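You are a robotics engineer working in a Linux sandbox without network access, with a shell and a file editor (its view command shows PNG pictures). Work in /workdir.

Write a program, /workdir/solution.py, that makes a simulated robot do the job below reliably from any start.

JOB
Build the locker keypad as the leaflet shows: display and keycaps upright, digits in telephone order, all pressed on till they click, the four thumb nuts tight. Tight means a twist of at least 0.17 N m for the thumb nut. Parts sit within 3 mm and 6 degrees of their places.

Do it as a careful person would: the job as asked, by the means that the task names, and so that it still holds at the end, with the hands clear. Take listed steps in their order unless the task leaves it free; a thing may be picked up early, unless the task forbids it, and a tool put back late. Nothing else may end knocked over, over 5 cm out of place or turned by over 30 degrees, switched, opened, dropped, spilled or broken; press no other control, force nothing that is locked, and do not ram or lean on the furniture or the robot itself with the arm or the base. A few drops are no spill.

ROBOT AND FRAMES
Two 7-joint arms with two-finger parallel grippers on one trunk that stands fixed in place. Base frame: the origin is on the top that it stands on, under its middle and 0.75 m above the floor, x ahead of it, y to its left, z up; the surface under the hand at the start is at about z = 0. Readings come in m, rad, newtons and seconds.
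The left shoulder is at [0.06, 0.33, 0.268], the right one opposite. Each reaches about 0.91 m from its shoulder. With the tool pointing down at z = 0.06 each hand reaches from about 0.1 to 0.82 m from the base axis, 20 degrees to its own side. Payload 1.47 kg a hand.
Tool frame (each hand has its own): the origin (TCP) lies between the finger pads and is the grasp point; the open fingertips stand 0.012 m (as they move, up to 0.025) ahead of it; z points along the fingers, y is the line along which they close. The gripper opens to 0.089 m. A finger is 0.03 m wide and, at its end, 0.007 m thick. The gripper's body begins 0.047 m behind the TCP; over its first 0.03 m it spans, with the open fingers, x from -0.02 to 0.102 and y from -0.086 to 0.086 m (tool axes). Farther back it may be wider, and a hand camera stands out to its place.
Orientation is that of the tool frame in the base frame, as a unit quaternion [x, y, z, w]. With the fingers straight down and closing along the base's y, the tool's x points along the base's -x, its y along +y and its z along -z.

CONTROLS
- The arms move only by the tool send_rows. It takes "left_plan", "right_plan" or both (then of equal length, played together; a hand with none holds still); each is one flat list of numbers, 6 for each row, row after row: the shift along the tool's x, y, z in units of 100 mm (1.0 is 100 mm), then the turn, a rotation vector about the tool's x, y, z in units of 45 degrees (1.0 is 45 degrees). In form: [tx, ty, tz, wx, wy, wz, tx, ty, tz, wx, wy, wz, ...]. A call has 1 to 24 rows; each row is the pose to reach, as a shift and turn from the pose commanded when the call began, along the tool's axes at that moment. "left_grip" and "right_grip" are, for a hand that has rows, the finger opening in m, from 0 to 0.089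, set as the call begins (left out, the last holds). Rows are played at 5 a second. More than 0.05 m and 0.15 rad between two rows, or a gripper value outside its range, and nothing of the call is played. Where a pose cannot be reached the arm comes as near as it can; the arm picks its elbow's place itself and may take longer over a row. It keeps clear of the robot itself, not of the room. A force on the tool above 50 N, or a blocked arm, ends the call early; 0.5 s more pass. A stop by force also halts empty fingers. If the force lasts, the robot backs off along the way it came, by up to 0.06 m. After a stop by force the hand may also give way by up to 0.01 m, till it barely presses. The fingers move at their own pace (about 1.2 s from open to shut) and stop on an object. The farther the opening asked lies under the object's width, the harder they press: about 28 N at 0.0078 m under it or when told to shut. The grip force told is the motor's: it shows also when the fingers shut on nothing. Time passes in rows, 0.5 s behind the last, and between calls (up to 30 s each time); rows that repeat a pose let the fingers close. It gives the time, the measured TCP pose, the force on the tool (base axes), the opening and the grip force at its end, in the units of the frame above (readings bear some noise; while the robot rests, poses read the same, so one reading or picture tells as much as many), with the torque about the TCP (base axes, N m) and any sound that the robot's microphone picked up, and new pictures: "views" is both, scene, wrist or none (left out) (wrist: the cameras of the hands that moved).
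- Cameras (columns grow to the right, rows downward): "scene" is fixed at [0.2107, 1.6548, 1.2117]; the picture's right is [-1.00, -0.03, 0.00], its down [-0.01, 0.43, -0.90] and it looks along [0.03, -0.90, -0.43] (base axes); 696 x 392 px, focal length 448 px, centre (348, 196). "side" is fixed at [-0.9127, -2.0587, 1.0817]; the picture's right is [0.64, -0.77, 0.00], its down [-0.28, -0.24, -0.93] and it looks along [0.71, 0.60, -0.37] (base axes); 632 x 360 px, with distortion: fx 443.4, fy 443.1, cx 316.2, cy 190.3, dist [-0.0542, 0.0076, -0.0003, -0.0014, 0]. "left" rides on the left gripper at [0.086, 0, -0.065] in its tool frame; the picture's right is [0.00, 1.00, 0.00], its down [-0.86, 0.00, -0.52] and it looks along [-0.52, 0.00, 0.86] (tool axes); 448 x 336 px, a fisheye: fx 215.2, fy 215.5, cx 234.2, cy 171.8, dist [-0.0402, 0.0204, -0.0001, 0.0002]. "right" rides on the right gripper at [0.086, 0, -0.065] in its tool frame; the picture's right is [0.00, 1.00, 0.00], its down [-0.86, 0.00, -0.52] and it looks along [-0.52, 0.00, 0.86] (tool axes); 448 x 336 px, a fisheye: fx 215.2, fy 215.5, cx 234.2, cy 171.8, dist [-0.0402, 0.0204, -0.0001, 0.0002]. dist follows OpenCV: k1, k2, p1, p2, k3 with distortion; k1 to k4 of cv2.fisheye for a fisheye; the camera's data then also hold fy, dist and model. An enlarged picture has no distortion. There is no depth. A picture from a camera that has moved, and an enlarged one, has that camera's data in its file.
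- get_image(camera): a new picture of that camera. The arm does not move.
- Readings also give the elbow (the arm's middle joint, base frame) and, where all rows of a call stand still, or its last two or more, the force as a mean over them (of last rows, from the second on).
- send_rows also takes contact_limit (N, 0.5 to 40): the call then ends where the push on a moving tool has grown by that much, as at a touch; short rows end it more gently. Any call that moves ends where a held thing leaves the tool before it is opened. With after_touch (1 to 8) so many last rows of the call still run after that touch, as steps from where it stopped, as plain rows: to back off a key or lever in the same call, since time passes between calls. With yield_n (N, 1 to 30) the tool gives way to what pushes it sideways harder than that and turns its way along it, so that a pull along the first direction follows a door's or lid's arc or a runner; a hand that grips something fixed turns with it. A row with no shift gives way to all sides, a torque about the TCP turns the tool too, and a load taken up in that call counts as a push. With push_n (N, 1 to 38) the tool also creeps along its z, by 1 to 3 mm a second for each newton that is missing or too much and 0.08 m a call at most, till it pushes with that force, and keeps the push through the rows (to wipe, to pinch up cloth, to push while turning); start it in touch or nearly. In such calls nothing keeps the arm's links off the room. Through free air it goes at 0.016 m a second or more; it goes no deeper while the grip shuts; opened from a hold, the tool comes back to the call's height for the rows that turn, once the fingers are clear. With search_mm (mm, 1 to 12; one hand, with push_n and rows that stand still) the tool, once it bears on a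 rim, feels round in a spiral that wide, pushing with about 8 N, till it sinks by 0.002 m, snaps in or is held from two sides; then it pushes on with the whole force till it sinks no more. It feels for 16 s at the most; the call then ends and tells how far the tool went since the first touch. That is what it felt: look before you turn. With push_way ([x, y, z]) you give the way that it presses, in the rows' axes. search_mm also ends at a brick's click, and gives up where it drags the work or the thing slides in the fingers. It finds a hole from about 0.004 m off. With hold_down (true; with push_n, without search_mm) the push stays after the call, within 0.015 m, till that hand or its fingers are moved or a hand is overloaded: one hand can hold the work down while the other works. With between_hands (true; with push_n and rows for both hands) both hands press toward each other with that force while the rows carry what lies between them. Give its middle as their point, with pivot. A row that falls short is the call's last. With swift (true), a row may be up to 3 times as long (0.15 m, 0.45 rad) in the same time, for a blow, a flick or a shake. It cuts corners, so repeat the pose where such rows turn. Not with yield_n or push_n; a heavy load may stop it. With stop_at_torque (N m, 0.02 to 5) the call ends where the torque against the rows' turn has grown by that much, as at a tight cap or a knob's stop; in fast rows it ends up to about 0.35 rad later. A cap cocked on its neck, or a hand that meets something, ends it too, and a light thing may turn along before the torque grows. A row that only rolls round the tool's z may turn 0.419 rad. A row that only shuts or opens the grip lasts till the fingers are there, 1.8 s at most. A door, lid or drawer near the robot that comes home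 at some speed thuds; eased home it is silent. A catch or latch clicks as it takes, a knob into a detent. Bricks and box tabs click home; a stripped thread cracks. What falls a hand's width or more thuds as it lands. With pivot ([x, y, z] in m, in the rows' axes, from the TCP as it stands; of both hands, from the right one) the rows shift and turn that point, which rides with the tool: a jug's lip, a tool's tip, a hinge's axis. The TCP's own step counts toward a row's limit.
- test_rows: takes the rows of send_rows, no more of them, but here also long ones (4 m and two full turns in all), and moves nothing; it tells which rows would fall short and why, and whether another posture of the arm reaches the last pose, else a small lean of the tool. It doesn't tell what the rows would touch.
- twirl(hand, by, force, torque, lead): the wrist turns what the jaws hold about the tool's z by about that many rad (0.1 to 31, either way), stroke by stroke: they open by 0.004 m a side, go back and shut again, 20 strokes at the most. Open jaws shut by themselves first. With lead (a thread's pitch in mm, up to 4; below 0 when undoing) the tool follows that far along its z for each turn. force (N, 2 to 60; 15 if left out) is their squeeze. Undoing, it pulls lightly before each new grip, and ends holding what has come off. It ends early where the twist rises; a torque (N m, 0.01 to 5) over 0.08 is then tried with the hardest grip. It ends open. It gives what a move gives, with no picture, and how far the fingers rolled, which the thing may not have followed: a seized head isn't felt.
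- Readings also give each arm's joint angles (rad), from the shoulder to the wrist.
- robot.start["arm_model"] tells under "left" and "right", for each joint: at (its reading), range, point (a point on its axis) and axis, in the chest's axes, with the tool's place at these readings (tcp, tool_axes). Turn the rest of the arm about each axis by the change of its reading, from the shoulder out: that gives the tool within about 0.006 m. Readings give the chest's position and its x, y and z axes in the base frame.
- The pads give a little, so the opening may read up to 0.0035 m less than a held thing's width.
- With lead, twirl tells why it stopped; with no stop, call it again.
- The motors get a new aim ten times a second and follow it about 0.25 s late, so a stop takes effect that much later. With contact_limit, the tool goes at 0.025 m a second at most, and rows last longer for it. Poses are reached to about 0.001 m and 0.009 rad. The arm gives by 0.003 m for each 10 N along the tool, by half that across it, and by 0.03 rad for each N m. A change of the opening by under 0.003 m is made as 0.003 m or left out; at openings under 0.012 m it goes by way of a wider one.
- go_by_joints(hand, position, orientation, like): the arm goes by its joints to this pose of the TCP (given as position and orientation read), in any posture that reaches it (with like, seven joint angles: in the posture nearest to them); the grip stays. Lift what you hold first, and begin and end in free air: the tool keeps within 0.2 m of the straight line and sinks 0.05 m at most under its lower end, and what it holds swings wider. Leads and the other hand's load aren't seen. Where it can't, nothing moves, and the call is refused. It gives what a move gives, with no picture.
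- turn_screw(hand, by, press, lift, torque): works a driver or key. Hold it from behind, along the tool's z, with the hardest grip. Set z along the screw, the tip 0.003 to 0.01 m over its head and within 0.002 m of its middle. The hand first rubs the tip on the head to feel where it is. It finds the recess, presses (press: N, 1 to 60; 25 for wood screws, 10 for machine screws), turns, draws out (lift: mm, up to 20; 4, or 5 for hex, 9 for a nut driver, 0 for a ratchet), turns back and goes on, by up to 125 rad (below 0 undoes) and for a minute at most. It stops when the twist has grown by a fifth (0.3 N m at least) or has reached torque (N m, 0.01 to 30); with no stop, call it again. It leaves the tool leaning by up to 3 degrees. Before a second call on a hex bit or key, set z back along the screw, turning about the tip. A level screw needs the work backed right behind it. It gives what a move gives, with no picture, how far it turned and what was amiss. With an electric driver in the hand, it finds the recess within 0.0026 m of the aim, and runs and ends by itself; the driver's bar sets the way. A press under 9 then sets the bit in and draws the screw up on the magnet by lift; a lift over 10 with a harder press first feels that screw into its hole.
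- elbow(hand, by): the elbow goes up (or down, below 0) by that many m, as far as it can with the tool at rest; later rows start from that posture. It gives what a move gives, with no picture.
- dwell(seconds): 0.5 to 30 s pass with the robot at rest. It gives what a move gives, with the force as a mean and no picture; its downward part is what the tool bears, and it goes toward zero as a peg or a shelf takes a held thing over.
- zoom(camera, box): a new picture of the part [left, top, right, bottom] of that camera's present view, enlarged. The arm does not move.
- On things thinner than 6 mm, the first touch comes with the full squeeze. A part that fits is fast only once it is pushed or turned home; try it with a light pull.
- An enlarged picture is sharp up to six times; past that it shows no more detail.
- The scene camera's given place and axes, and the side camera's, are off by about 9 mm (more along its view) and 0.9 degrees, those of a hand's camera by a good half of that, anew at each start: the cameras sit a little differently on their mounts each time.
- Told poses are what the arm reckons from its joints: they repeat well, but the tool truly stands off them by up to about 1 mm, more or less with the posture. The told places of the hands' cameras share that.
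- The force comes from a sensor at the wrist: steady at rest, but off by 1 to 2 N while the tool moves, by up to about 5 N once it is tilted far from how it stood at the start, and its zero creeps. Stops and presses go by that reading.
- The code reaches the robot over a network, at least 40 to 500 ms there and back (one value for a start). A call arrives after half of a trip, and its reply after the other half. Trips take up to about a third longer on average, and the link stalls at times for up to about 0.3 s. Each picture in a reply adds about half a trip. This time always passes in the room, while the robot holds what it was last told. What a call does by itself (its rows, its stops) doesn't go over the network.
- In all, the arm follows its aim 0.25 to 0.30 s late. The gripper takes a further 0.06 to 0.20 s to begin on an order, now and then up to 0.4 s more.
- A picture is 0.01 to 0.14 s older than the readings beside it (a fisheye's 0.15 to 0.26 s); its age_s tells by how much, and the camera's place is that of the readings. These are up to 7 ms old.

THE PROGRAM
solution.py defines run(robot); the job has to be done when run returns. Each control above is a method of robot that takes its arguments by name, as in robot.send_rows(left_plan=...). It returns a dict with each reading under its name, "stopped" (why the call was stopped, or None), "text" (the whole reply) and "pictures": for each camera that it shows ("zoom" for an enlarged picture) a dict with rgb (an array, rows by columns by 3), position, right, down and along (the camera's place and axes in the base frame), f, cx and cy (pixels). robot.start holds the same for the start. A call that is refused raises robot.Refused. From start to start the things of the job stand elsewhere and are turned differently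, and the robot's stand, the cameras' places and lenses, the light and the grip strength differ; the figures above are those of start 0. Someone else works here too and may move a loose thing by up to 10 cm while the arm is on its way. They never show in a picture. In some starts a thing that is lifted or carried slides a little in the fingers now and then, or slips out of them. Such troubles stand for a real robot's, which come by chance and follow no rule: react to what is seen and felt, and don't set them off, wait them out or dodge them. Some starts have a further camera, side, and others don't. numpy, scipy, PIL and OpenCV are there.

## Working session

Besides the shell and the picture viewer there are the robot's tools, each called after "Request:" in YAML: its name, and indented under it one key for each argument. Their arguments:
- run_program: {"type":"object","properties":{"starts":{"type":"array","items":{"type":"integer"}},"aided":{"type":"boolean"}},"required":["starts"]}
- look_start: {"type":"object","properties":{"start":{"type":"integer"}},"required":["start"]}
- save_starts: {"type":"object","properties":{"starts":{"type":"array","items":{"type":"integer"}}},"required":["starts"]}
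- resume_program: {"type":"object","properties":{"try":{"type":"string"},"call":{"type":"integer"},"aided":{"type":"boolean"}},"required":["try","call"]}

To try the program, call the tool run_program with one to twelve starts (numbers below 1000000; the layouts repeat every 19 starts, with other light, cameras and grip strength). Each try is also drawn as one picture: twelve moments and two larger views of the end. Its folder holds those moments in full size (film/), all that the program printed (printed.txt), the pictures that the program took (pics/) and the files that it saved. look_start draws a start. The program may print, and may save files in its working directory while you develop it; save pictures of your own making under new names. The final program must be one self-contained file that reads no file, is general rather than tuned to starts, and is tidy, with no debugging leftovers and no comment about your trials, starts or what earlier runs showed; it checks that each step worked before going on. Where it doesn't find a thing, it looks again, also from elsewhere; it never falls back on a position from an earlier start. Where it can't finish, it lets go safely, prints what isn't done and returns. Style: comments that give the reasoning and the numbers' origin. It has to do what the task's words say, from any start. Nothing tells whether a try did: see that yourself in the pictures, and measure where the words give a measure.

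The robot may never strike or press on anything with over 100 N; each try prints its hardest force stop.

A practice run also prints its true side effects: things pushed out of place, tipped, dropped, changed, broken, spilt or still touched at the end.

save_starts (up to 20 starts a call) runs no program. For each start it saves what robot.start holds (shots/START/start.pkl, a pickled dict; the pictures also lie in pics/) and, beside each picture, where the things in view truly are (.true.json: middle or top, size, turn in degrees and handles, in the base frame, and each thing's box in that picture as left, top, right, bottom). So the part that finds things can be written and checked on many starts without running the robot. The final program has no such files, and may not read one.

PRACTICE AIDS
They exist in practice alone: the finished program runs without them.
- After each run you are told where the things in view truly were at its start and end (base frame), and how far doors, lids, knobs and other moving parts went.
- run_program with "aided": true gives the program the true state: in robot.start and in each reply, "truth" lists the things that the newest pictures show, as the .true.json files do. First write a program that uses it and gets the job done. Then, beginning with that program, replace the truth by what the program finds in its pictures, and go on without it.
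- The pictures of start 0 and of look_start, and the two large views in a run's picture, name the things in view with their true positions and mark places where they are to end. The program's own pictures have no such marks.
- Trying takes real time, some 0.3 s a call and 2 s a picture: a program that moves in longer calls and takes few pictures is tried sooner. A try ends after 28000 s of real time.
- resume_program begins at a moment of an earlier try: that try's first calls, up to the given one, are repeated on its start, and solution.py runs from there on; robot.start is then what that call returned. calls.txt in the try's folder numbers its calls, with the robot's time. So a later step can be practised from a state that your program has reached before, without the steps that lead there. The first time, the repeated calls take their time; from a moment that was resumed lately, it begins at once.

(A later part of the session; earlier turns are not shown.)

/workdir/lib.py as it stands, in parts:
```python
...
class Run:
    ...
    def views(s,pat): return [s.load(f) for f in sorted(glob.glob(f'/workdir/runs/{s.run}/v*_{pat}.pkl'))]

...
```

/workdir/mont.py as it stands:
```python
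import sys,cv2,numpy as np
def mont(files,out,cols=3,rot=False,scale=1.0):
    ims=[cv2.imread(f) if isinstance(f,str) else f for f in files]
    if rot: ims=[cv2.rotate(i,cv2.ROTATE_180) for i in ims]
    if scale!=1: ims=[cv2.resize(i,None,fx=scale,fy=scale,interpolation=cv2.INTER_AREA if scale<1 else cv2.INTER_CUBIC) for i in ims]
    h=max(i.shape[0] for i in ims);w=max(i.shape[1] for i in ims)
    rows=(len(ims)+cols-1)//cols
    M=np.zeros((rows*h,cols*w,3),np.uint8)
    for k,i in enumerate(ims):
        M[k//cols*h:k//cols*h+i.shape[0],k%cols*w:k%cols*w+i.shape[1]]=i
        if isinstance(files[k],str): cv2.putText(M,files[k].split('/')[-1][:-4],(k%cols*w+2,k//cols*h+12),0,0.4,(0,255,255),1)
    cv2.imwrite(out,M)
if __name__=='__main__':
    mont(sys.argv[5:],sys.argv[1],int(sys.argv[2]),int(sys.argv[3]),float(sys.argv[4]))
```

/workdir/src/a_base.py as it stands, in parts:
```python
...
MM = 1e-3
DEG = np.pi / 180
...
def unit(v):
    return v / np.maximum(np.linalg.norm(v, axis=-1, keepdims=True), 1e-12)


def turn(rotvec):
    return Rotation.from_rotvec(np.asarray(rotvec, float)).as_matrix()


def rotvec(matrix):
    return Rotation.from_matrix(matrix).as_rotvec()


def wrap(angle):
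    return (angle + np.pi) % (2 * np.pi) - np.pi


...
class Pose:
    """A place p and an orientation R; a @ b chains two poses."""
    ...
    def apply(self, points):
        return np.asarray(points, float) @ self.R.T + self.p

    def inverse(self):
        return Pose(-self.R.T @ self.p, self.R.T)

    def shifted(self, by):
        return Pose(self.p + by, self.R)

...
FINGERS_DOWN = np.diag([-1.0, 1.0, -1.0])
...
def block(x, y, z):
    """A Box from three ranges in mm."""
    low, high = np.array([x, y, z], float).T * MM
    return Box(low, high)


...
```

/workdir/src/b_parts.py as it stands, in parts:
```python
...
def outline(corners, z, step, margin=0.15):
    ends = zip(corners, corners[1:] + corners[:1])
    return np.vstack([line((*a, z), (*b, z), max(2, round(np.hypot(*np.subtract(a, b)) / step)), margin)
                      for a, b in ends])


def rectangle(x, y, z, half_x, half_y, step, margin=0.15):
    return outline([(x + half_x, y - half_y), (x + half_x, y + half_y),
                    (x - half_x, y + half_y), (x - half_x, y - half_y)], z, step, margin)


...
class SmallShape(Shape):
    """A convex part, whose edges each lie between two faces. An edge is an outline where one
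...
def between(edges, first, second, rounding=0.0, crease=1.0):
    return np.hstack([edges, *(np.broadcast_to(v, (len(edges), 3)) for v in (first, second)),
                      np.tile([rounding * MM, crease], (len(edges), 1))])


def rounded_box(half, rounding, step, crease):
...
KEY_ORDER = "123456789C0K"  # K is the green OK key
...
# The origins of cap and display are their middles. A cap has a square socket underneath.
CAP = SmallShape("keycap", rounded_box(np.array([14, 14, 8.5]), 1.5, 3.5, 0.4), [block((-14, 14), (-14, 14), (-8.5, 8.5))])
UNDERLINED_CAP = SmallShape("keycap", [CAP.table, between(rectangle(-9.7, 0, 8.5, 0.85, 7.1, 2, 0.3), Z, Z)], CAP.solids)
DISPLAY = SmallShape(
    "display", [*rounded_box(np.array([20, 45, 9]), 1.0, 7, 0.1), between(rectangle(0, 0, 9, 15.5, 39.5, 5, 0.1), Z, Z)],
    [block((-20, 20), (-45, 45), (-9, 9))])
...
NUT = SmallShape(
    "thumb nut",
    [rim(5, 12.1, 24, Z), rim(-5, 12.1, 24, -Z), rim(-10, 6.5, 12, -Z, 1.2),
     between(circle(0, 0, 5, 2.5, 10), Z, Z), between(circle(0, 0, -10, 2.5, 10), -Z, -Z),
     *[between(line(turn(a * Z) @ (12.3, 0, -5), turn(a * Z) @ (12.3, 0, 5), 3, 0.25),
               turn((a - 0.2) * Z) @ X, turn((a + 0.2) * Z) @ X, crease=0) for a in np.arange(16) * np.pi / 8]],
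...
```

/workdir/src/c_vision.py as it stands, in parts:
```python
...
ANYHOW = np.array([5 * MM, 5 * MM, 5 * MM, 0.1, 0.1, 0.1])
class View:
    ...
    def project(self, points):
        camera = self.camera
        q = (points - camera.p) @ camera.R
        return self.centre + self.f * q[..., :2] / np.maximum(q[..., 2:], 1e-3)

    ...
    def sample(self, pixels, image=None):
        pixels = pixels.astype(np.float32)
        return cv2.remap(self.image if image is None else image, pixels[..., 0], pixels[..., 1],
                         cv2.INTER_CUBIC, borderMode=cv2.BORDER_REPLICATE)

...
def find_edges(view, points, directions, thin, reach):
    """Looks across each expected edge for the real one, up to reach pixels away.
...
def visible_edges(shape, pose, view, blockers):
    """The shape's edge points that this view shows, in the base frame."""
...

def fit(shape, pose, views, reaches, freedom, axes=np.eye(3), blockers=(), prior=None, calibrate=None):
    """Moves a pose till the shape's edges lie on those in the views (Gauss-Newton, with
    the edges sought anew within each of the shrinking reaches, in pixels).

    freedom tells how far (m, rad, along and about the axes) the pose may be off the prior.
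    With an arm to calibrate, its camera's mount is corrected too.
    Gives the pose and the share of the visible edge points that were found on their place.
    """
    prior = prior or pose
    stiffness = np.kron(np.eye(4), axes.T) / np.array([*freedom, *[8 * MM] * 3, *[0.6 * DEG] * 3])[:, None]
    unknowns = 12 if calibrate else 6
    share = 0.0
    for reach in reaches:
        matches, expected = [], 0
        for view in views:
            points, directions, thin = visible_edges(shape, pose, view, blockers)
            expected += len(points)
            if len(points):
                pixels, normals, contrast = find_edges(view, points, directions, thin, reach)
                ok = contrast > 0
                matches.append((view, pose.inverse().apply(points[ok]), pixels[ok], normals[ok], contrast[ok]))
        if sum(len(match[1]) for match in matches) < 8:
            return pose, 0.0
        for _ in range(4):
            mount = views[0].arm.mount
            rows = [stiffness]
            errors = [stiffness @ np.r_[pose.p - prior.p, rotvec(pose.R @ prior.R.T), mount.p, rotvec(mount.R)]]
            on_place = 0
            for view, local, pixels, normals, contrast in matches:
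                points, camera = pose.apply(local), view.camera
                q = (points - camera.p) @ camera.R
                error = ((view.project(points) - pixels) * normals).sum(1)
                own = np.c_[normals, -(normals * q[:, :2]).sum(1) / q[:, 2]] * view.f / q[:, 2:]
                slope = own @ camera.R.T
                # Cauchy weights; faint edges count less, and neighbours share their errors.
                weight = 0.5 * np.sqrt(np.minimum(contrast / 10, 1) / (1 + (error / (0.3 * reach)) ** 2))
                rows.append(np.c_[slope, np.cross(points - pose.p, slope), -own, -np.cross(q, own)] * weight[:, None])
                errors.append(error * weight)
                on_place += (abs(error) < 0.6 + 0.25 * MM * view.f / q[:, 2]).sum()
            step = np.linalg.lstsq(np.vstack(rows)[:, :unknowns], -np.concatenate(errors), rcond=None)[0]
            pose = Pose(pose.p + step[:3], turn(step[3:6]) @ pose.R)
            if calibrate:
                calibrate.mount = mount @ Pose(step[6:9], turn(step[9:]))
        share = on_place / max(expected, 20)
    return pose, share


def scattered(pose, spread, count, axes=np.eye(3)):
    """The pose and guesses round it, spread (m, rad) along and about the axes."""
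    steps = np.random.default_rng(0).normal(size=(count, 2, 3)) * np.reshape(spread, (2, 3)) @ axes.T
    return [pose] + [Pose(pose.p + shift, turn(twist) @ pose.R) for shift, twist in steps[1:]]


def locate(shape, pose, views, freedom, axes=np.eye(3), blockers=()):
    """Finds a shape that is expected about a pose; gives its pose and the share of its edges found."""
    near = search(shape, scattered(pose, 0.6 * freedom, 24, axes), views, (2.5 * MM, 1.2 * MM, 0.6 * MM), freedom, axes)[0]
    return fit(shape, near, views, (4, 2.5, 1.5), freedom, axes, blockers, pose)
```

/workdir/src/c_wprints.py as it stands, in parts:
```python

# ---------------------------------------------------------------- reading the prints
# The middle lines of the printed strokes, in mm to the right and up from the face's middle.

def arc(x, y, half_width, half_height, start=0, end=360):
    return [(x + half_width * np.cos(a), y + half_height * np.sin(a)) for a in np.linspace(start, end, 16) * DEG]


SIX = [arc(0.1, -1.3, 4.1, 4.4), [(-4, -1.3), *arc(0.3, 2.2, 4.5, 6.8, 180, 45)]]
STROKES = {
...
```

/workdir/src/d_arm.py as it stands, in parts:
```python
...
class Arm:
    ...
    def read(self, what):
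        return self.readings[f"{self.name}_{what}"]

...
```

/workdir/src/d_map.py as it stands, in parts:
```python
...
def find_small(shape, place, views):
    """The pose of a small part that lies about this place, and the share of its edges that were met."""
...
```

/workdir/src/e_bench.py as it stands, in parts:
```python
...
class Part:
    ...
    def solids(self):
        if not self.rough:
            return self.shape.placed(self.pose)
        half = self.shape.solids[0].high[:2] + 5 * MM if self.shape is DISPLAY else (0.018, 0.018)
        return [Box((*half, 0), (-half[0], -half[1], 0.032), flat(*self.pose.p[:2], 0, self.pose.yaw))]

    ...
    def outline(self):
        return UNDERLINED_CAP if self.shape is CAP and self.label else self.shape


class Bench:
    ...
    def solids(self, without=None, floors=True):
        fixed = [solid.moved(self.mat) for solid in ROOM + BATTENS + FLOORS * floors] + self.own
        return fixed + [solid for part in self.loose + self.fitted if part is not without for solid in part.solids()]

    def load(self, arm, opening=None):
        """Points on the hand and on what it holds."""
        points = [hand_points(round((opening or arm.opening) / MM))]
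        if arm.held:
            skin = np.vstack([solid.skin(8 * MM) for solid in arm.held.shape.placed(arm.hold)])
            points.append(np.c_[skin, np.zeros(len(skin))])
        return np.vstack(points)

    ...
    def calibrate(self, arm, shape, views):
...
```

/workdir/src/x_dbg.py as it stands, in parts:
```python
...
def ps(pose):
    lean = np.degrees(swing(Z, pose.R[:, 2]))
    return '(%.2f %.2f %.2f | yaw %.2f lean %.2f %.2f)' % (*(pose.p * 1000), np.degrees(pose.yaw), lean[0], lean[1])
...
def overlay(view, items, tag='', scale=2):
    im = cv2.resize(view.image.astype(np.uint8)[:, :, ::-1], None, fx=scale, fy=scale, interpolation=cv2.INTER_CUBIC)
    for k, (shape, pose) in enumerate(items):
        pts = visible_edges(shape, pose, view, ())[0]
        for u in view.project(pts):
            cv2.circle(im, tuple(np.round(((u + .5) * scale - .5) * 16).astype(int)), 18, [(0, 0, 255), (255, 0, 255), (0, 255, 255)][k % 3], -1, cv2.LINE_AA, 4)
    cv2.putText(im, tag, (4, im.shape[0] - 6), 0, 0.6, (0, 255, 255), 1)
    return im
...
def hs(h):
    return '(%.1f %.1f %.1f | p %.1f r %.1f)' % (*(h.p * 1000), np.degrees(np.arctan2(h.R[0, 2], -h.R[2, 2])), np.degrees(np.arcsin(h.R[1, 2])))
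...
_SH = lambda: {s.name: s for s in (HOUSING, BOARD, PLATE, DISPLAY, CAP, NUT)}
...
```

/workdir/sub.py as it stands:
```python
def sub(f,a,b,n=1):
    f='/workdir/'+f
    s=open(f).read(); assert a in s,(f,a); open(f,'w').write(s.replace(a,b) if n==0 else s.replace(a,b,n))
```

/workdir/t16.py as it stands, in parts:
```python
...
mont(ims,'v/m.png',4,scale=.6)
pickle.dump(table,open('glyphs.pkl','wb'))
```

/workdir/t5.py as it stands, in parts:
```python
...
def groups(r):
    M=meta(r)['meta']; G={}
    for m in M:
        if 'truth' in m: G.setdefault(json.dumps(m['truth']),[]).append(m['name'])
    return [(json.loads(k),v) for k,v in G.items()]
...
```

View /workdir/v/m.png

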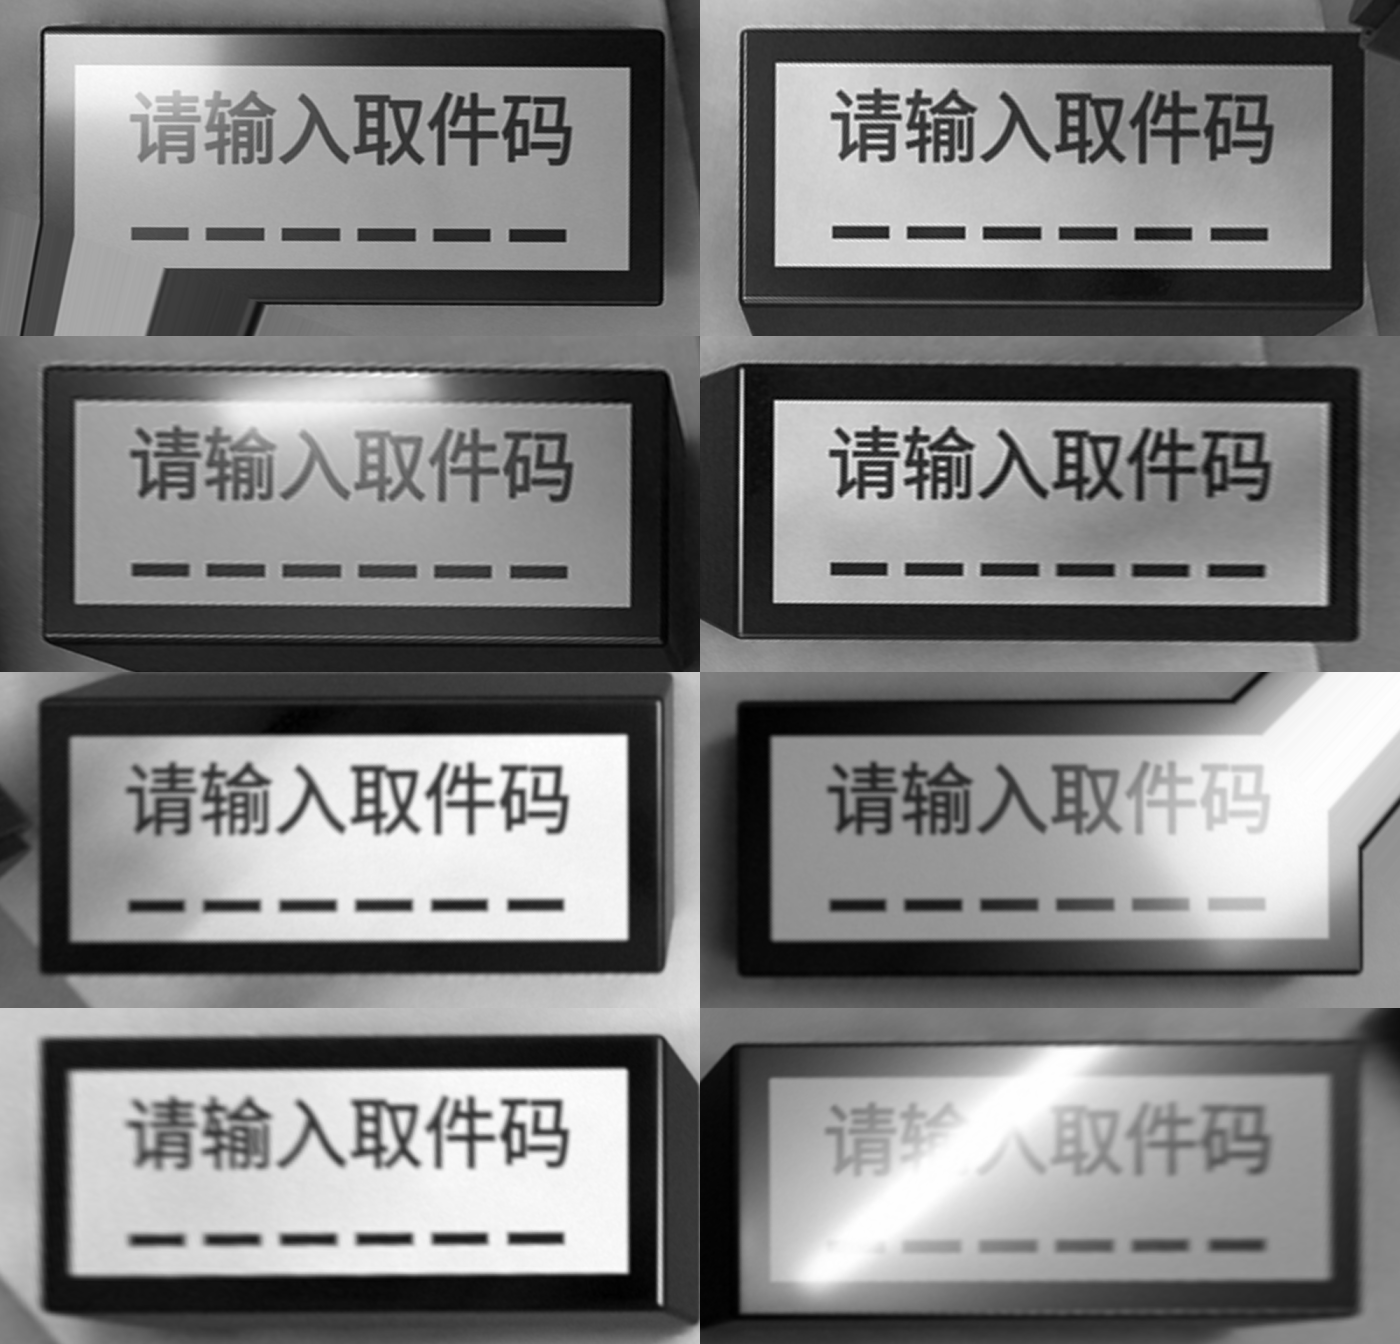

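```bash
cd /workdir && python3 - <<'E'
import pickle,textwrap,numpy as np
from sub import sub
T=pickle.load(open('glyphs.pkl','rb'))
lines=[]
for k,polys in T.items():
    s=' | '.join(' '.join('%d,%d'%tuple(v) for v in p) for p in sorted(polys,key=lambda p:-len(p)))
    w=textwrap.wrap(s,106)
    lines.append('    "%s": '%k+'\n         '.join('"%s%s"'%(x,' ' if i<len(w)-1 else '') for i,x in enumerate(w))+',')
tab='\n'.join(lines)[:-1]
open('src/c_wprints.py','w').write('''

# ---------------------------------------------------------------- reading the prints
# The outlines of the keys' signs, traced from enlarged pictures: corners in tenths of a mm to the
# right and up from the face's middle. Every sign is underlined.

SIGNS = {
'''+tab+'''}
UNDERLINE = [(-7, -8.9), (7.1, -8.9), (7.1, -10.66), (-7, -10.66)]
INK = {key: [np.array([corner.split(",") for corner in loop.split()], float) / 10 for loop in sign.split("|")] + [UNDERLINE]
       for key, sign in SIGNS.items()}
# The display shows a line of text above six dashes.
INK["display"] = [[(x - 4.05, -8.75), (x + 4.05, -8.75), (x + 4.05, -10.4), (x - 4.05, -10.4)] for x in np.arange(-27.4, 28, 10.8)]
PIXEL = 0.5  # mm of a face to a pixel of its picture


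def detail(picture):
    """Leaves out what changes slowly over a face, as glare and shade do."""
    return picture - cv2.GaussianBlur(picture, (0, 0), 3 / PIXEL)


@functools.cache
def drawn(label):
    """A small picture of a print. The digits and dashes are dark on light, C and OK white on colour."""
    half = (36, 13) if label == "display" else (11, 12)
    fine = np.zeros((20 * half[1], 20 * half[0]), np.float32)
    cv2.fillPoly(fine, [np.int32(10 * (np.multiply(loop, [1, -1]) + half)) for loop in INK[label]], 1)
    if label == "display":
        fine[20:120, 45:-45] = 0.4  # the text blurs to a grey band
    picture = cv2.resize(fine, None, fx=0.1 / PIXEL, fy=0.1 / PIXEL, interpolation=cv2.INTER_AREA)
    return detail(picture if label in ("C", "K") else -picture)


@functools.cache
def printed(shape, label):
    """The shape with the edges of its print, which are much sharper than its own rounded ones."""
    top = shape.solids[0].high[2] / MM
    # A chord meets the curve that it stands for at 0.21 of its length from either end.
    edges = [outline([(up, -right) for right, up in loop], top, 2.5, 0.21) for loop in INK[label]]
    return SmallShape(shape.name, [shape.table, between(np.vstack(edges), Z, Z)], shape.solids)


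def likeness(shape, pose, view, labels):
    """How well each print correlates with the part's face in this view, give or take 1.5 mm."""
    rows, columns = np.add(drawn(labels[0]).shape, 6)
    x, y = np.meshgrid(*[(n / 2 - 0.5 - np.arange(n)) * PIXEL * MM for n in (rows, columns)], indexing="ij")
    pixels = view.project(pose.apply(np.dstack([x, y, np.full_like(x, shape.solids[0].high[2])])))
    face = view.sample(pixels, view.tints)[..., 2]
    face = detail(np.pad(face[3:-3, 3:-3], 3, "edge"))
    return np.array([cv2.matchTemplate(face, drawn(label), cv2.TM_CCOEFF_NORMED).max() for label in labels])


def read_print(shape, pose, views):
    """Tries every way round that a cap's or the display's box can be. Gives the pose that has the
    print upright, the print's label and its correlation, which is low if no print is seen."""
    labels = KEY_ORDER if shape is CAP else ["display"]
    best = pose, None, 0.0
    for yaw, over in itertools.product(range(0, 360, 90 if shape is CAP else 180), (0, np.pi)):
        turned = pose @ Pose(R=turn(yaw * DEG * Z) @ turn(over * X))
        # A face counts the less the more it is seen edge on, and not at all within 15 degrees of that.
        weights = [max(unit(view.camera.p - pose.p) @ turned.R[:, 2] - 0.25, 0) for view in views]
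        if any(weights):
            merit = np.average([likeness(shape, turned, view, labels) for view in views], 0, weights)
            if merit.max() > best[2]:
                best = turned, labels[merit.argmax()], merit.max()
    return best
''')
sub('src/b_parts.py','''CAP = SmallShape("keycap", rounded_box(np.array([14, 14, 8.5]), 1.5, 3.5, 0.4), [block((-14, 14), (-14, 14), (-8.5, 8.5))])
UNDERLINED_CAP = SmallShape("keycap", [CAP.table, between(rectangle(-9.7, 0, 8.5, 0.85, 7.1, 2, 0.3), Z, Z)], CAP.solids)
''','''CAP = SmallShape("keycap", rounded_box(np.array([14, 14, 8]), 1.5, 3.5, 0.4), [block((-14, 14), (-14, 14), (-8, 8))])
''')
sub('src/b_parts.py','rectangle(0, 0, 9, 15.5, 39.5, 5, 0.1)','rectangle(0, 0, 9, 14.7, 39.85, 5, 0.1)')
sub('src/e_bench.py','return UNDERLINED_CAP if self.shape is CAP and self.label else self.shape','return printed(self.shape, self.label) if self.label in INK else self.shape')
s=open('src/c_vision.py').read()
a=s.index('def fit('); b=s.index('def scattered')
s=s[:a]+'''def fit(shape, pose, views, reaches, freedom, axes=np.eye(3), blockers=(), prior=None, calibrate=None):
    """Moves a pose till the shape's edges lie on those in the views (Gauss-Newton, with
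    the edges sought anew within each of the shrinking reaches, in pixels).

    freedom tells how far (m, rad, along and about the axes) the pose may be off the prior.
    The told places of several views disagree by some 0.3 mm, so each gets a shift of its own.
    With an arm to calibrate, its camera's mount is corrected too.
    Gives the pose and the share of the visible edge points that were found on their place.
    """
    prior, shifts, share = prior or pose, np.zeros((len(views), 3)), 0.0
    spreads = [*freedom, *np.repeat([8 * MM, 0.6 * DEG] if calibrate else [1e-7] * 2, 3), *[0.3 * MM] * shifts.size]
    stiffness = np.kron(np.eye(4 + len(views)), axes.T) / np.array(spreads)[:, None]
    for reach in reaches:
        matches, expected = [], 0
        for k, view in enumerate(views):
            seen = pose.shifted(shifts[k])
            points, directions, thin = visible_edges(shape, seen, view, blockers)
            expected += len(points)
            if len(points):
                pixels, normals, contrast = find_edges(view, points, directions, thin, reach)
                ok = contrast > 0
                matches.append((k, seen.inverse().apply(points[ok]), pixels[ok], normals[ok], contrast[ok]))
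        if sum(len(match[1]) for match in matches) < 8:
            return pose, 0.0
        for _ in range(4):
            mount = calibrate.mount if calibrate else Pose()
            rows = [stiffness]
            errors = [stiffness @ np.r_[pose.p - prior.p, rotvec(pose.R @ prior.R.T), mount.p, rotvec(mount.R), shifts.ravel()]]
            on_place = 0
            for k, local, pixels, normals, contrast in matches:
                view, points = views[k], pose.apply(local) + shifts[k]
                camera = view.camera
                q = (points - camera.p) @ camera.R
                error = ((view.project(points) - pixels) * normals).sum(1)
                own = np.c_[normals, -(normals * q[:, :2]).sum(1) / q[:, 2]] * view.f / q[:, 2:]
                slope = own @ camera.R.T
                # Cauchy weights; faint edges count less, and neighbours share their errors.
                weight = 0.5 * np.sqrt(np.minimum(contrast / 10, 4) / (1 + (error / (0.3 * reach)) ** 2))
                rows.append(np.c_[slope, np.cross(points - pose.p, slope), -own, -np.cross(q, own),
                                  np.kron(np.eye(len(views))[k], slope)] * weight[:, None])
                errors.append(error * weight)
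                on_place += (abs(error) < 0.6 + 0.25 * MM * view.f / q[:, 2]).sum()
            step = np.linalg.lstsq(np.vstack(rows), -np.concatenate(errors), rcond=None)[0].reshape(-1, 3)
            pose, shifts = Pose(pose.p + step[0], turn(step[1]) @ pose.R), shifts + step[4:]
            if calibrate:
                calibrate.mount = mount @ Pose(step[2], turn(step[3]))
        share = on_place / max(expected, 20)
    return pose, share


'''+s[b:]
open('src/c_vision.py','w').write(s)
E
sed -n 1,45p src/c_wprints.py | cut -c1-130
cat > t18.py <<'E'
from lib import *
import re
for run in ('030_start7','030_start0'):
    fs=sorted(glob.glob(f'/workdir/runs/{run}/v*.pkl')); groups=[]; last=None
    for f in fs:
        tag=f.split('_',3)[3][:-4]
        if tag!=last: groups.append((tag,[]))
        groups[-1][1].append(f); last=tag
    for tag,g in groups:
        n,p,R=pickle.load(open(f'/workdir/runs/{run}/p'+g[0].split('/')[-1][1:4]+'.pkl','rb'))
        shape=_SH()[n]
        if shape is NUT or len(g)<2: continue
        vs=[load(f) for f in g][:2 if tag=='examine' else 4]; t0=time.time()
        pose,sh=find_small(shape,p,vs); pose,lab,c=read_print(shape,pose,vs)
        q,s2=locate(printed(shape,lab),pose,vs,ANYHOW*[.4,.4,.4,2,2,.5]); q2,lab2,c2=read_print(shape,q,vs)
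        al=np.sort(np.mean([likeness(shape,q,v,KEY_ORDER) for v in vs],0))[-2] if shape is CAP else 0
        print(run[-1],'%-16s'%tag,lab,'%.2f'%c,ps(pose),'%.2f ->'%sh,ps(q),'%.2f'%s2,lab2,'%.2f/%.2f'%(c2,al),'%.1fs'%(time.time()-t0))
E
python3 t18.py
```

```text
# ---------------------------------------------------------------- reading the prints
# The outlines of the keys' signs, traced from enlarged pictures: corners in tenths of a mm to the
# right and up from the face's middle. Every sign is underlined.

SIGNS = {
    "1": "22,102 -11,102 -54,74 -54,48 -12,73 -12,-44 -55,-44 -55,-70 61,-70 61,-44 22,-44",
    "2": "-35,96 -52,80 -61,55 -27,53 -17,74 6,77 19,67 21,48 12,32 -41,-16 -61,-44 -61,-70 58,-70 58,-42 -22,-42 "
         "-11,-27 38,15 53,39 55,64 46,85 25,100 -8,103",
    "3": "-21,102 -48,87 -62,56 -28,54 -21,70 -4,77 17,71 21,47 8,33 -20,30 -20,5 10,3 24,-9 23,-32 8,-44 -19,-41 "
         "-31,-19 -64,-22 -55,-47 -38,-63 -10,-70 27,-67 51,-50 60,-19 49,7 21,19 43,29 54,47 53,71 41,91 15,102",
    "4": "6,102 -67,-9 -67,-34 12,-34 11,-70 44,-70 44,-34 67,-34 67,-9 44,-9 44,102 | 12,69 11,-9 -39,-9",
    "5": "-52,103 -57,7 -26,7 -9,17 12,16 25,1 25,-25 11,-43 -16,-42 -30,-22 -63,-25 -52,-52 -26,-68 13,-70 44,-56 "
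         "60,-28 60,6 47,31 24,44 -3,45 -24,35 -21,77 51,77 51,103",
    "6": "-19,101 -46,80 -59,42 -59,-11 -48,-46 -24,-67 12,-71 41,-58 56,-34 58,-1 48,25 25,40 -5,40 -29,24 -22,62 "
         "-5,76 14,74 23,59 55,64 41,91 17,103 | 9,16 22,3 25,-19 20,-36 7,-45 -11,-43 -23,-26 -25,-1 -13,14",
    "7": "58,102 -60,102 -60,75 25,75 -12,16 -30,-29 -36,-70 0,-70 5,-31 20,13 58,77",
    "8": "-27,100 -50,84 -58,57 -50,33 -30,21 -51,9 -61,-13 -58,-40 -43,-60 -13,-70 28,-67 53,-49 61,-19 52,8 28,21 "
         "46,31 56,52 52,79 35,96 8,103 | -11,9 13,8 25,-6 24,-32 14,-45 -10,-47 -25,-35 -26,-5 | -10,79 9,78 20,69 "
         "21,46 11,33 -11,32 -23,45 -22,69",
    "9": "-19,102 -46,88 -59,63 -59,29 -46,2 -21,-9 7,-6 26,8 20,-26 6,-43 -16,-42 -27,-27 -58,-31 -47,-54 -29,-67 "
         "2,-71 29,-62 48,-39 58,0 56,54 41,87 16,102 | 5,76 18,64 24,41 17,21 -3,14 -20,22 -27,41 -24,63 -12,75",
    "C": "-13,102 -44,91 -66,71 -77,40 -78,2 -69,-31 -49,-55 -17,-69 27,-69 61,-54 82,-23 51,-12 37,-32 16,-43 "
         "-13,-41 -34,-24 -44,9 -39,49 -20,70 10,75 34,67 49,47 80,56 60,86 28,101",
    "0": "-2,103 -32,96 -51,73 -59,35 -57,-17 -44,-52 -19,-69 17,-69 43,-51 56,-14 57,41 47,78 28,97 | 5,76 18,66 "
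         "24,35 22,-21 11,-42 -13,-43 -24,-20 -25,46 -16,73",
    "K": "8,58 8,-26 25,-26 26,4 36,12 67,-27 87,-26 48,22 85,57 64,58 26,19 26,58 | -50,60 -77,52 -90,32 -91,4 "
         "-81,-17 -62,-27 -37,-28 -17,-18 -6,2 -6,31 -20,53 | -38,45 -25,32 -23,10 -29,-7 -44,-15 -65,-10 -73,9 "
         "-71,32 -59,45"}
UNDERLINE = [(-7, -8.9), (7.1, -8.9), (7.1, -10.66), (-7, -10.66)]
INK = {key: [np.array([corner.split(",") for corner in loop.split()], float) / 10 for loop in sign.split("|")] + [UNDERLINE]
       for key, sign in SIGNS.items()}
# The display shows a line of text above six dashes.
INK["display"] = [[(x - 4.05, -8.75), (x + 4.05, -8.75), (x + 4.05, -10.4), (x - 4.05, -10.4)] for x in np.arange(-27.4, 28, 10.8)
PIXEL = 0.5  # mm of a face to a pixel of its picture


def detail(picture):
    """Leaves out what changes slowly over a face, as glare and shade do."""
    return picture - cv2.GaussianBlur(picture, (0, 0), 3 / PIXEL)


@functools.cache
def drawn(label):Traceback (most recent call last):
  File "/workdir/t18.py", line 11, in <module>
    shape=_SH()[n]
          ^^^
NameError: name '_SH' is not defined
```

```bash
cd /workdir && echo "SH=_SH()" >> lib.py && sed -i 's/_SH()\[n\]/SH[n]/' t18.py && python3 t18.py
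```

```text
7 examine          C 0.89 (186.69 -224.06 13.19 | yaw 89.94 lean 0.69 -31.38) 0.80 -> (186.70 -224.03 13.68 | yaw 89.95 lean 0.11 -29.06) 0.99 C 0.91/0.23 1.3s
7 closek0_C        C 0.94 (186.93 -224.38 12.84 | yaw 90.32 lean 0.60 -28.80) 0.81 -> (186.79 -224.44 13.38 | yaw 90.29 lean -0.11 -28.87) 0.94 C 0.95/0.25 2.2s
7 examine          2 0.92 (178.69 -378.17 7.09 | yaw -175.14 lean -0.58 0.79) 0.76 -> (178.66 -378.18 7.13 | yaw -175.14 lean 0.01 0.18) 0.99 2 0.93/0.70 1.1s
7 closek2_K        K 0.85 (291.54 -465.34 17.77 | yaw -24.56 lean -0.10 0.27) 0.81 -> (291.35 -465.85 18.93 | yaw -24.89 lean 0.13 0.01) 0.92 K 0.86/0.19 2.3s
7 examine          3 0.95 (422.37 -489.88 6.59 | yaw -116.18 lean 0.74 2.02) 0.70 -> (422.61 -489.99 6.73 | yaw -116.00 lean -0.60 -0.85) 1.00 3 0.95/0.84 1.1s
7 closek3_3        3 0.95 (422.49 -489.41 6.83 | yaw -116.10 lean 0.59 0.15) 0.68 -> (422.51 -489.51 7.15 | yaw -115.98 lean -0.05 0.33) 1.00 3 0.95/0.85 2.3s
7 examine          9 0.94 (533.53 -465.68 18.83 | yaw 107.93 lean 0.03 -0.35) 0.73 -> (533.58 -465.67 19.16 | yaw 108.14 lean -0.15 -0.62) 1.00 9 0.95/0.83 1.1s
7 closek4_9        9 0.95 (533.51 -465.57 19.08 | yaw 108.19 lean -0.18 0.32) 0.69 -> (533.58 -465.52 19.57 | yaw 108.30 lean -0.13 0.19) 0.99 9 0.96/0.83 2.5s
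7 examine          8 0.92 (566.65 -325.69 19.05 | yaw -60.78 lean -0.85 -0.19) 0.71 -> (566.71 -325.72 19.34 | yaw -60.64 lean -0.09 0.37) 0.97 8 0.91/0.80 1.2s
7 closek5_8        8 0.95 (566.44 -325.82 18.84 | yaw -60.79 lean -0.66 0.01) 0.59 -> (566.61 -325.70 19.35 | yaw -60.70 lean -0.27 -0.01) 0.98 8 0.95/0.83 2.3s
7 examine          4 0.92 (207.29 -440.54 19.06 | yaw -78.34 lean -0.65 1.81) 0.68 -> (207.25 -440.52 19.09 | yaw -78.32 lean 0.09 0.34) 0.98 4 0.91/0.46 1.3s
7 closek6_4        4 0.92 (207.57 -440.32 18.92 | yaw -78.46 lean 0.15 0.09) 0.68 -> (207.44 -440.40 19.27 | yaw -78.35 lean 0.03 0.33) 0.99 4 0.91/0.42 2.3s
7 examine          1 0.93 (489.13 -362.25 19.22 | yaw 10.66 lean 0.08 0.61) 0.72 -> (489.11 -362.20 19.54 | yaw 10.79 lean -0.23 0.36) 0.98 1 0.94/0.47 1.2s
7 closek7_1        1 0.92 (489.20 -361.86 18.82 | yaw 10.64 lean 0.36 0.38) 0.61 -> (489.20 -361.74 19.19 | yaw 10.73 lean 0.09 -0.16) 0.99 1 0.91/0.51 2.3s
7 examine          7 0.88 (206.89 -320.54 18.46 | yaw -38.07 lean 2.56 2.39) 0.62 -> (207.18 -320.54 18.98 | yaw -37.20 lean 0.05 -0.26) 0.97 7 0.91/0.52 0.9s
7 closek8_7        7 0.94 (207.12 -320.74 18.83 | yaw -37.25 lean -0.73 -0.48) 0.63 -> (207.22 -320.68 19.36 | yaw -37.26 lean -0.48 0.26) 0.99 7 0.94/0.53 1.9s
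7 examine          5 0.94 (414.03 -325.23 19.09 | yaw -23.09 lean 0.41 -0.15) 0.74 -> (413.99 -325.19 19.37 | yaw -23.01 lean 0.29 -0.10) 0.96 5 0.92/0.80 0.9s
7 closek9_5        5 0.93 (414.01 -325.57 19.02 | yaw -23.07 lean -0.23 -0.21) 0.75 -> (414.05 -325.55 19.42 | yaw -23.05 lean -0.13 -0.12) 0.98 5 0.92/0.78 1.9s
7 examine          6 0.93 (307.24 -335.82 18.67 | yaw -108.23 lean -0.64 0.06) 0.74 -> (307.39 -335.80 19.06 | yaw -108.22 lean -0.34 -0.31) 0.94 6 0.92/0.79 1.1s
7 closek10_6       6 0.91 (307.30 -335.65 19.35 | yaw -108.17 lean 0.55 -0.42) 0.68 -> (307.29 -335.62 19.52 | yaw -108.07 lean -0.19 -0.08) 0.99 6 0.92/0.78 2.1s
7 examine          0 0.94 (355.46 -441.41 18.90 | yaw -127.19 lean -0.16 -0.60) 0.76 -> (355.47 -441.44 19.36 | yaw -127.23 lean 0.03 0.08) 0.96 0 0.94/0.79 1.2s
7 closek11_0       0 0.96 (355.17 -441.24 18.80 | yaw -127.32 lean -0.39 0.20) 0.71 -> (355.33 -441.34 19.39 | yaw -127.15 lean -0.01 0.44) 0.98 0 0.94/0.80 2.0s
7 examine          display 0.68 (403.37 375.67 20.13 | yaw 169.91 lean -0.16 -0.31) 0.90 -> (403.38 375.66 20.23 | yaw 169.90 lean -0.07 -0.18) 1.00 display 0.67/0.00 0.5s
7 closed0_display  display 0.70 (403.56 375.99 20.11 | yaw 169.90 lean -0.12 -0.39) 0.89 -> (403.57 375.98 20.19 | yaw 169.89 lean -0.06 -0.17) 1.00 display 0.70/0.00 1.2s
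0 examine          2 0.89 (228.88 -490.77 12.41 | yaw 129.97 lean 20.39 16.32) 0.76 -> (228.91 -490.80 12.49 | yaw 129.68 lean 21.45 17.12) 1.00 2 0.91/0.68 1.2s
0 closek0_2        2 0.96 (228.90 -490.88 12.17 | yaw 129.74 lean 20.20 17.23) 0.71 -> (228.99 -490.99 12.58 | yaw 129.70 lean 20.72 16.94) 0.99 2 0.95/0.71 2.2s
0 examine          C 0.92 (265.47 -311.74 19.28 | yaw 22.88 lean 1.97 -0.40) 0.81 -> (265.53 -311.64 19.76 | yaw 22.85 lean 0.99 -0.30) 0.91 C 0.92/0.22 1.1s
0 closek1_C        C 0.91 (265.50 -311.53 18.45 | yaw 23.36 lean 0.22 -0.33) 0.74 -> (265.43 -311.65 19.51 | yaw 23.66 lean 0.27 -0.03) 0.95 C 0.93/0.27 2.1s
0 examine          3 0.91 (539.57 -465.49 19.25 | yaw -20.89 lean 0.79 -0.32) 0.75 -> (539.61 -465.40 19.37 | yaw -20.92 lean -0.24 -0.18) 1.00 3 0.91/0.80 1.0s
0 closek3_3        3 0.95 (539.63 -465.42 18.79 | yaw -21.16 lean 0.11 -0.36) 0.78 -> (539.60 -465.45 19.24 | yaw -21.09 lean -0.08 -0.30) 0.99 3 0.93/0.82 2.3s
0 examine          4 0.84 (187.84 -181.54 13.31 | yaw 4.66 lean 2.96 -34.30) 0.75 -> (187.90 -181.53 13.34 | yaw 4.79 lean 2.54 -33.16) 0.98 4 0.85/0.44 1.0s
0 closek4_4        4 0.94 (187.68 -181.53 13.00 | yaw 4.84 lean 2.88 -33.01) 0.76 -> (187.67 -181.43 13.37 | yaw 4.85 lean 2.65 -32.71) 1.00 4 0.95/0.43 2.1s
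0 examine          6 0.94 (311.22 -443.32 18.22 | yaw 85.59 lean 1.34 0.70) 0.76 -> (311.30 -443.44 18.55 | yaw 85.85 lean -0.12 -0.52) 0.99 6 0.93/0.80 1.2s
0 closek5_6        6 0.94 (311.18 -443.46 18.57 | yaw 85.58 lean -0.33 -0.11) 0.71 -> (311.28 -443.52 19.03 | yaw 85.54 lean 0.10 -0.15) 0.99 6 0.93/0.79 2.0s
0 examine          8 0.93 (544.05 -311.57 18.73 | yaw 129.53 lean 1.52 1.60) 0.71 -> (544.12 -311.60 18.95 | yaw 129.55 lean 0.20 0.10) 1.00 8 0.92/0.80 1.1s
0 closek6_8        8 0.96 (544.30 -311.67 18.99 | yaw 129.51 lean -0.22 0.22) 0.74 -> (544.34 -311.67 19.48 | yaw 129.56 lean -0.01 0.23) 0.96 8 0.96/0.84 2.1s
0 examine          7 0.87 (210.81 -435.46 18.89 | yaw -150.85 lean 0.53 -0.38) 0.72 -> (210.84 -435.48 19.15 | yaw -150.62 lean 0.03 -0.06) 0.98 7 0.85/0.51 1.1s
0 closek7_7        7 0.93 (210.40 -435.67 19.03 | yaw -150.61 lean -0.66 0.12) 0.69 -> (210.46 -435.70 19.38 | yaw -150.63 lean -0.22 0.01) 0.95 7 0.92/0.52 2.1s
0 examine          0 0.95 (446.20 -448.96 18.32 | yaw 82.04 lean 0.01 1.85) 0.80 -> (446.38 -448.97 18.74 | yaw 82.29 lean -0.32 -0.83) 0.94 0 0.95/0.81 1.2s
0 closek8_0        0 0.95 (446.27 -448.64 18.90 | yaw 82.14 lean -0.31 0.05) 0.72 -> (446.35 -448.66 19.44 | yaw 82.28 lean -0.24 -0.15) 0.99 0 0.95/0.80 2.2s
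0 examine          5 0.93 (534.41 -397.75 18.79 | yaw -73.00 lean 1.17 -0.33) 0.75 -> (534.47 -397.72 18.96 | yaw -72.82 lean -0.15 -0.44) 0.99 5 0.89/0.78 1.3s
0 closek9_5        5 0.96 (534.31 -397.71 19.21 | yaw -72.80 lean -0.14 0.06) 0.73 -> (534.33 -397.66 19.44 | yaw -72.81 lean -0.19 0.22) 0.98 5 0.96/0.78 2.6s
0 examine          1 0.85 (373.22 -412.71 19.00 | yaw 15.24 lean 0.41 1.10) 0.68 -> (373.21 -412.78 19.24 | yaw 15.61 lean -0.70 0.14) 0.97 1 0.87/0.49 1.3s
0 closek10_1       1 0.92 (373.40 -412.73 18.81 | yaw 15.30 lean -0.06 0.13) 0.70 -> (373.38 -412.72 19.28 | yaw 15.40 lean -0.10 -0.14) 0.98 1 0.92/0.53 2.4s
0 examine          9 0.91 (397.04 -326.65 18.08 | yaw 5.31 lean 1.82 -3.27) 0.65 -> (396.62 -325.79 19.26 | yaw 5.17 lean -0.32 0.23) 0.97 9 0.90/0.81 1.0s
0 closek11_9       9 0.93 (396.17 -325.81 18.83 | yaw 5.04 lean -0.36 -0.07) 0.74 -> (396.31 -325.72 19.44 | yaw 5.12 lean -0.37 0.14) 0.98 9 0.93/0.81 2.1s
0 examine          display 0.66 (540.31 369.02 20.24 | yaw -40.87 lean 0.16 0.23) 0.82 -> (540.32 369.04 20.39 | yaw -40.88 lean 0.25 0.33) 1.00 display 0.66/0.00 0.7s
0 closed0_display  display 0.67 (540.23 368.98 20.10 | yaw -40.83 lean 0.00 0.27) 0.74 -> (540.22 369.01 20.24 | yaw -40.84 lean 0.09 0.30) 0.99 display 0.67/0.00 1.2s
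```

```bash
cd /workdir && cat > t19.py <<'E'
from lib import *
R='/workdir/runs/029_start2/'
ims=[]
for k,lab in ((12,'display'),(13,'display'),(32,'6'),(36,'6'),(37,'6'),(42,'1'),(43,'1'),(26,None),(27,None)):
    v=load(glob.glob(R+'v%03d_*.pkl'%k)[0]); n,p,Rm=pickle.load(open(R+'p%03d.pkl'%k,'rb'))
    shape=SH[n]; sh=printed(shape,lab) if lab else shape
    pose=Pose(p,Rm); h=v.tool.inverse()@pose
    yaw=np.round(Pose(R=FINGERS_DOWN@h.R).yaw/(np.pi/2))*np.pi/2
    for dx,dz,dp in ((0,0,0),(3,3,0),(-3,2,10),(0,-3,-10)):
        exp=v.tool@Pose(np.array([dx,0,24.3+dz if lab else 20.6+dz])*MM,turn(dp*DEG*Y)@FINGERS_DOWN@turn(yaw*Z))
        q,s=locate(sh,exp,[v],np.array([5*MM,MM,3*MM,0.02,0.2,0.02]),v.tool.R)
        print(k,hs(v.tool.inverse()@q),round(s,2),end='  ')
    print()
    ims.append(overlay(v,[(sh,q)],str(k),1))
mont(ims,'v/m.jpg',3)
E
python3 t19.py
```

```text
12 (-0.9 -0.4 25.3 | p 0.3 r 3.1) 1.0  12 (-0.9 -0.4 25.4 | p 0.3 r 3.1) 1.0  12 (-1.0 -0.4 25.4 | p 0.3 r 3.1) 1.0  12 (-0.9 -0.4 25.3 | p 0.3 r 3.1) 1.0  
13 (-0.8 -0.6 25.2 | p 0.3 r 3.1) 1.0  13 (-0.8 -0.6 25.3 | p 0.3 r 3.1) 1.0  13 (-0.8 -0.6 25.3 | p 0.3 r 3.1) 1.0  13 (-0.8 -0.6 25.2 | p 0.3 r 3.1) 1.0  
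32 (-5.3 1.5 25.1 | p -11.1 r 0.2) 0.38  32 (-3.1 -0.1 24.6 | p -6.6 r -0.0) 0.27  32 (-2.9 1.4 25.1 | p -13.2 r 0.5) 0.41  32 (1.0 1.3 21.2 | p -5.4 r 0.5) 0.42  
36 (-0.6 0.1 24.7 | p 11.3 r 0.2) 0.98  36 (-0.8 0.1 25.0 | p 11.5 r 0.2) 0.98  36 (-1.0 0.1 25.0 | p 11.6 r 0.2) 0.98  36 (-0.4 0.1 24.5 | p 11.2 r 0.1) 0.98  
37 (0.3 -0.7 24.3 | p 12.4 r 0.2) 0.98  37 (0.3 -0.7 24.3 | p 12.4 r 0.2) 0.98  37 (0.3 -0.7 24.3 | p 12.4 r 0.2) 0.98  37 (0.3 -0.7 24.2 | p 12.4 r 0.2) 0.98  
42 (-0.2 -0.7 24.2 | p 0.8 r 0.1) 0.94  42 (-0.3 -0.7 24.3 | p 0.8 r 0.2) 0.94  42 (-0.3 -0.7 24.3 | p 0.8 r 0.2) 0.94  42 (-0.1 -0.7 24.1 | p 0.7 r 0.1) 0.94  
43 (-0.3 -0.7 25.2 | p -0.8 r -0.1) 0.99  43 (-0.8 -0.7 25.1 | p -4.3 r 0.2) 0.79  43 (-0.5 -0.7 25.3 | p -0.7 r -0.1) 0.97  43 (-0.1 -0.7 25.0 | p -0.9 r -0.2) 0.87  
26 (0.7 -0.3 20.5 | p 0.1 r 0.2) 0.76  26 (0.8 -0.8 20.3 | p -0.1 r -0.2) 0.82  26 (0.7 -0.8 20.4 | p -0.0 r -0.2) 0.82  26 (1.7 -0.8 19.3 | p -0.8 r -0.1) 0.82  
27 (0.8 -0.5 19.7 | p -0.3 r -0.2) 0.79  27 (0.7 -0.5 19.9 | p -0.2 r -0.2) 0.79  27 (0.5 -0.5 20.1 | p -0.2 r -0.2) 0.75  27 (1.1 -0.5 19.4 | p -0.3 r -0.1) 0.79  
```

```bash
cd /workdir && python3 mont.py v/m.jpg 3 0 1 runs/029_start2/o*_keypad.jpg
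```

```text
(no output)
```

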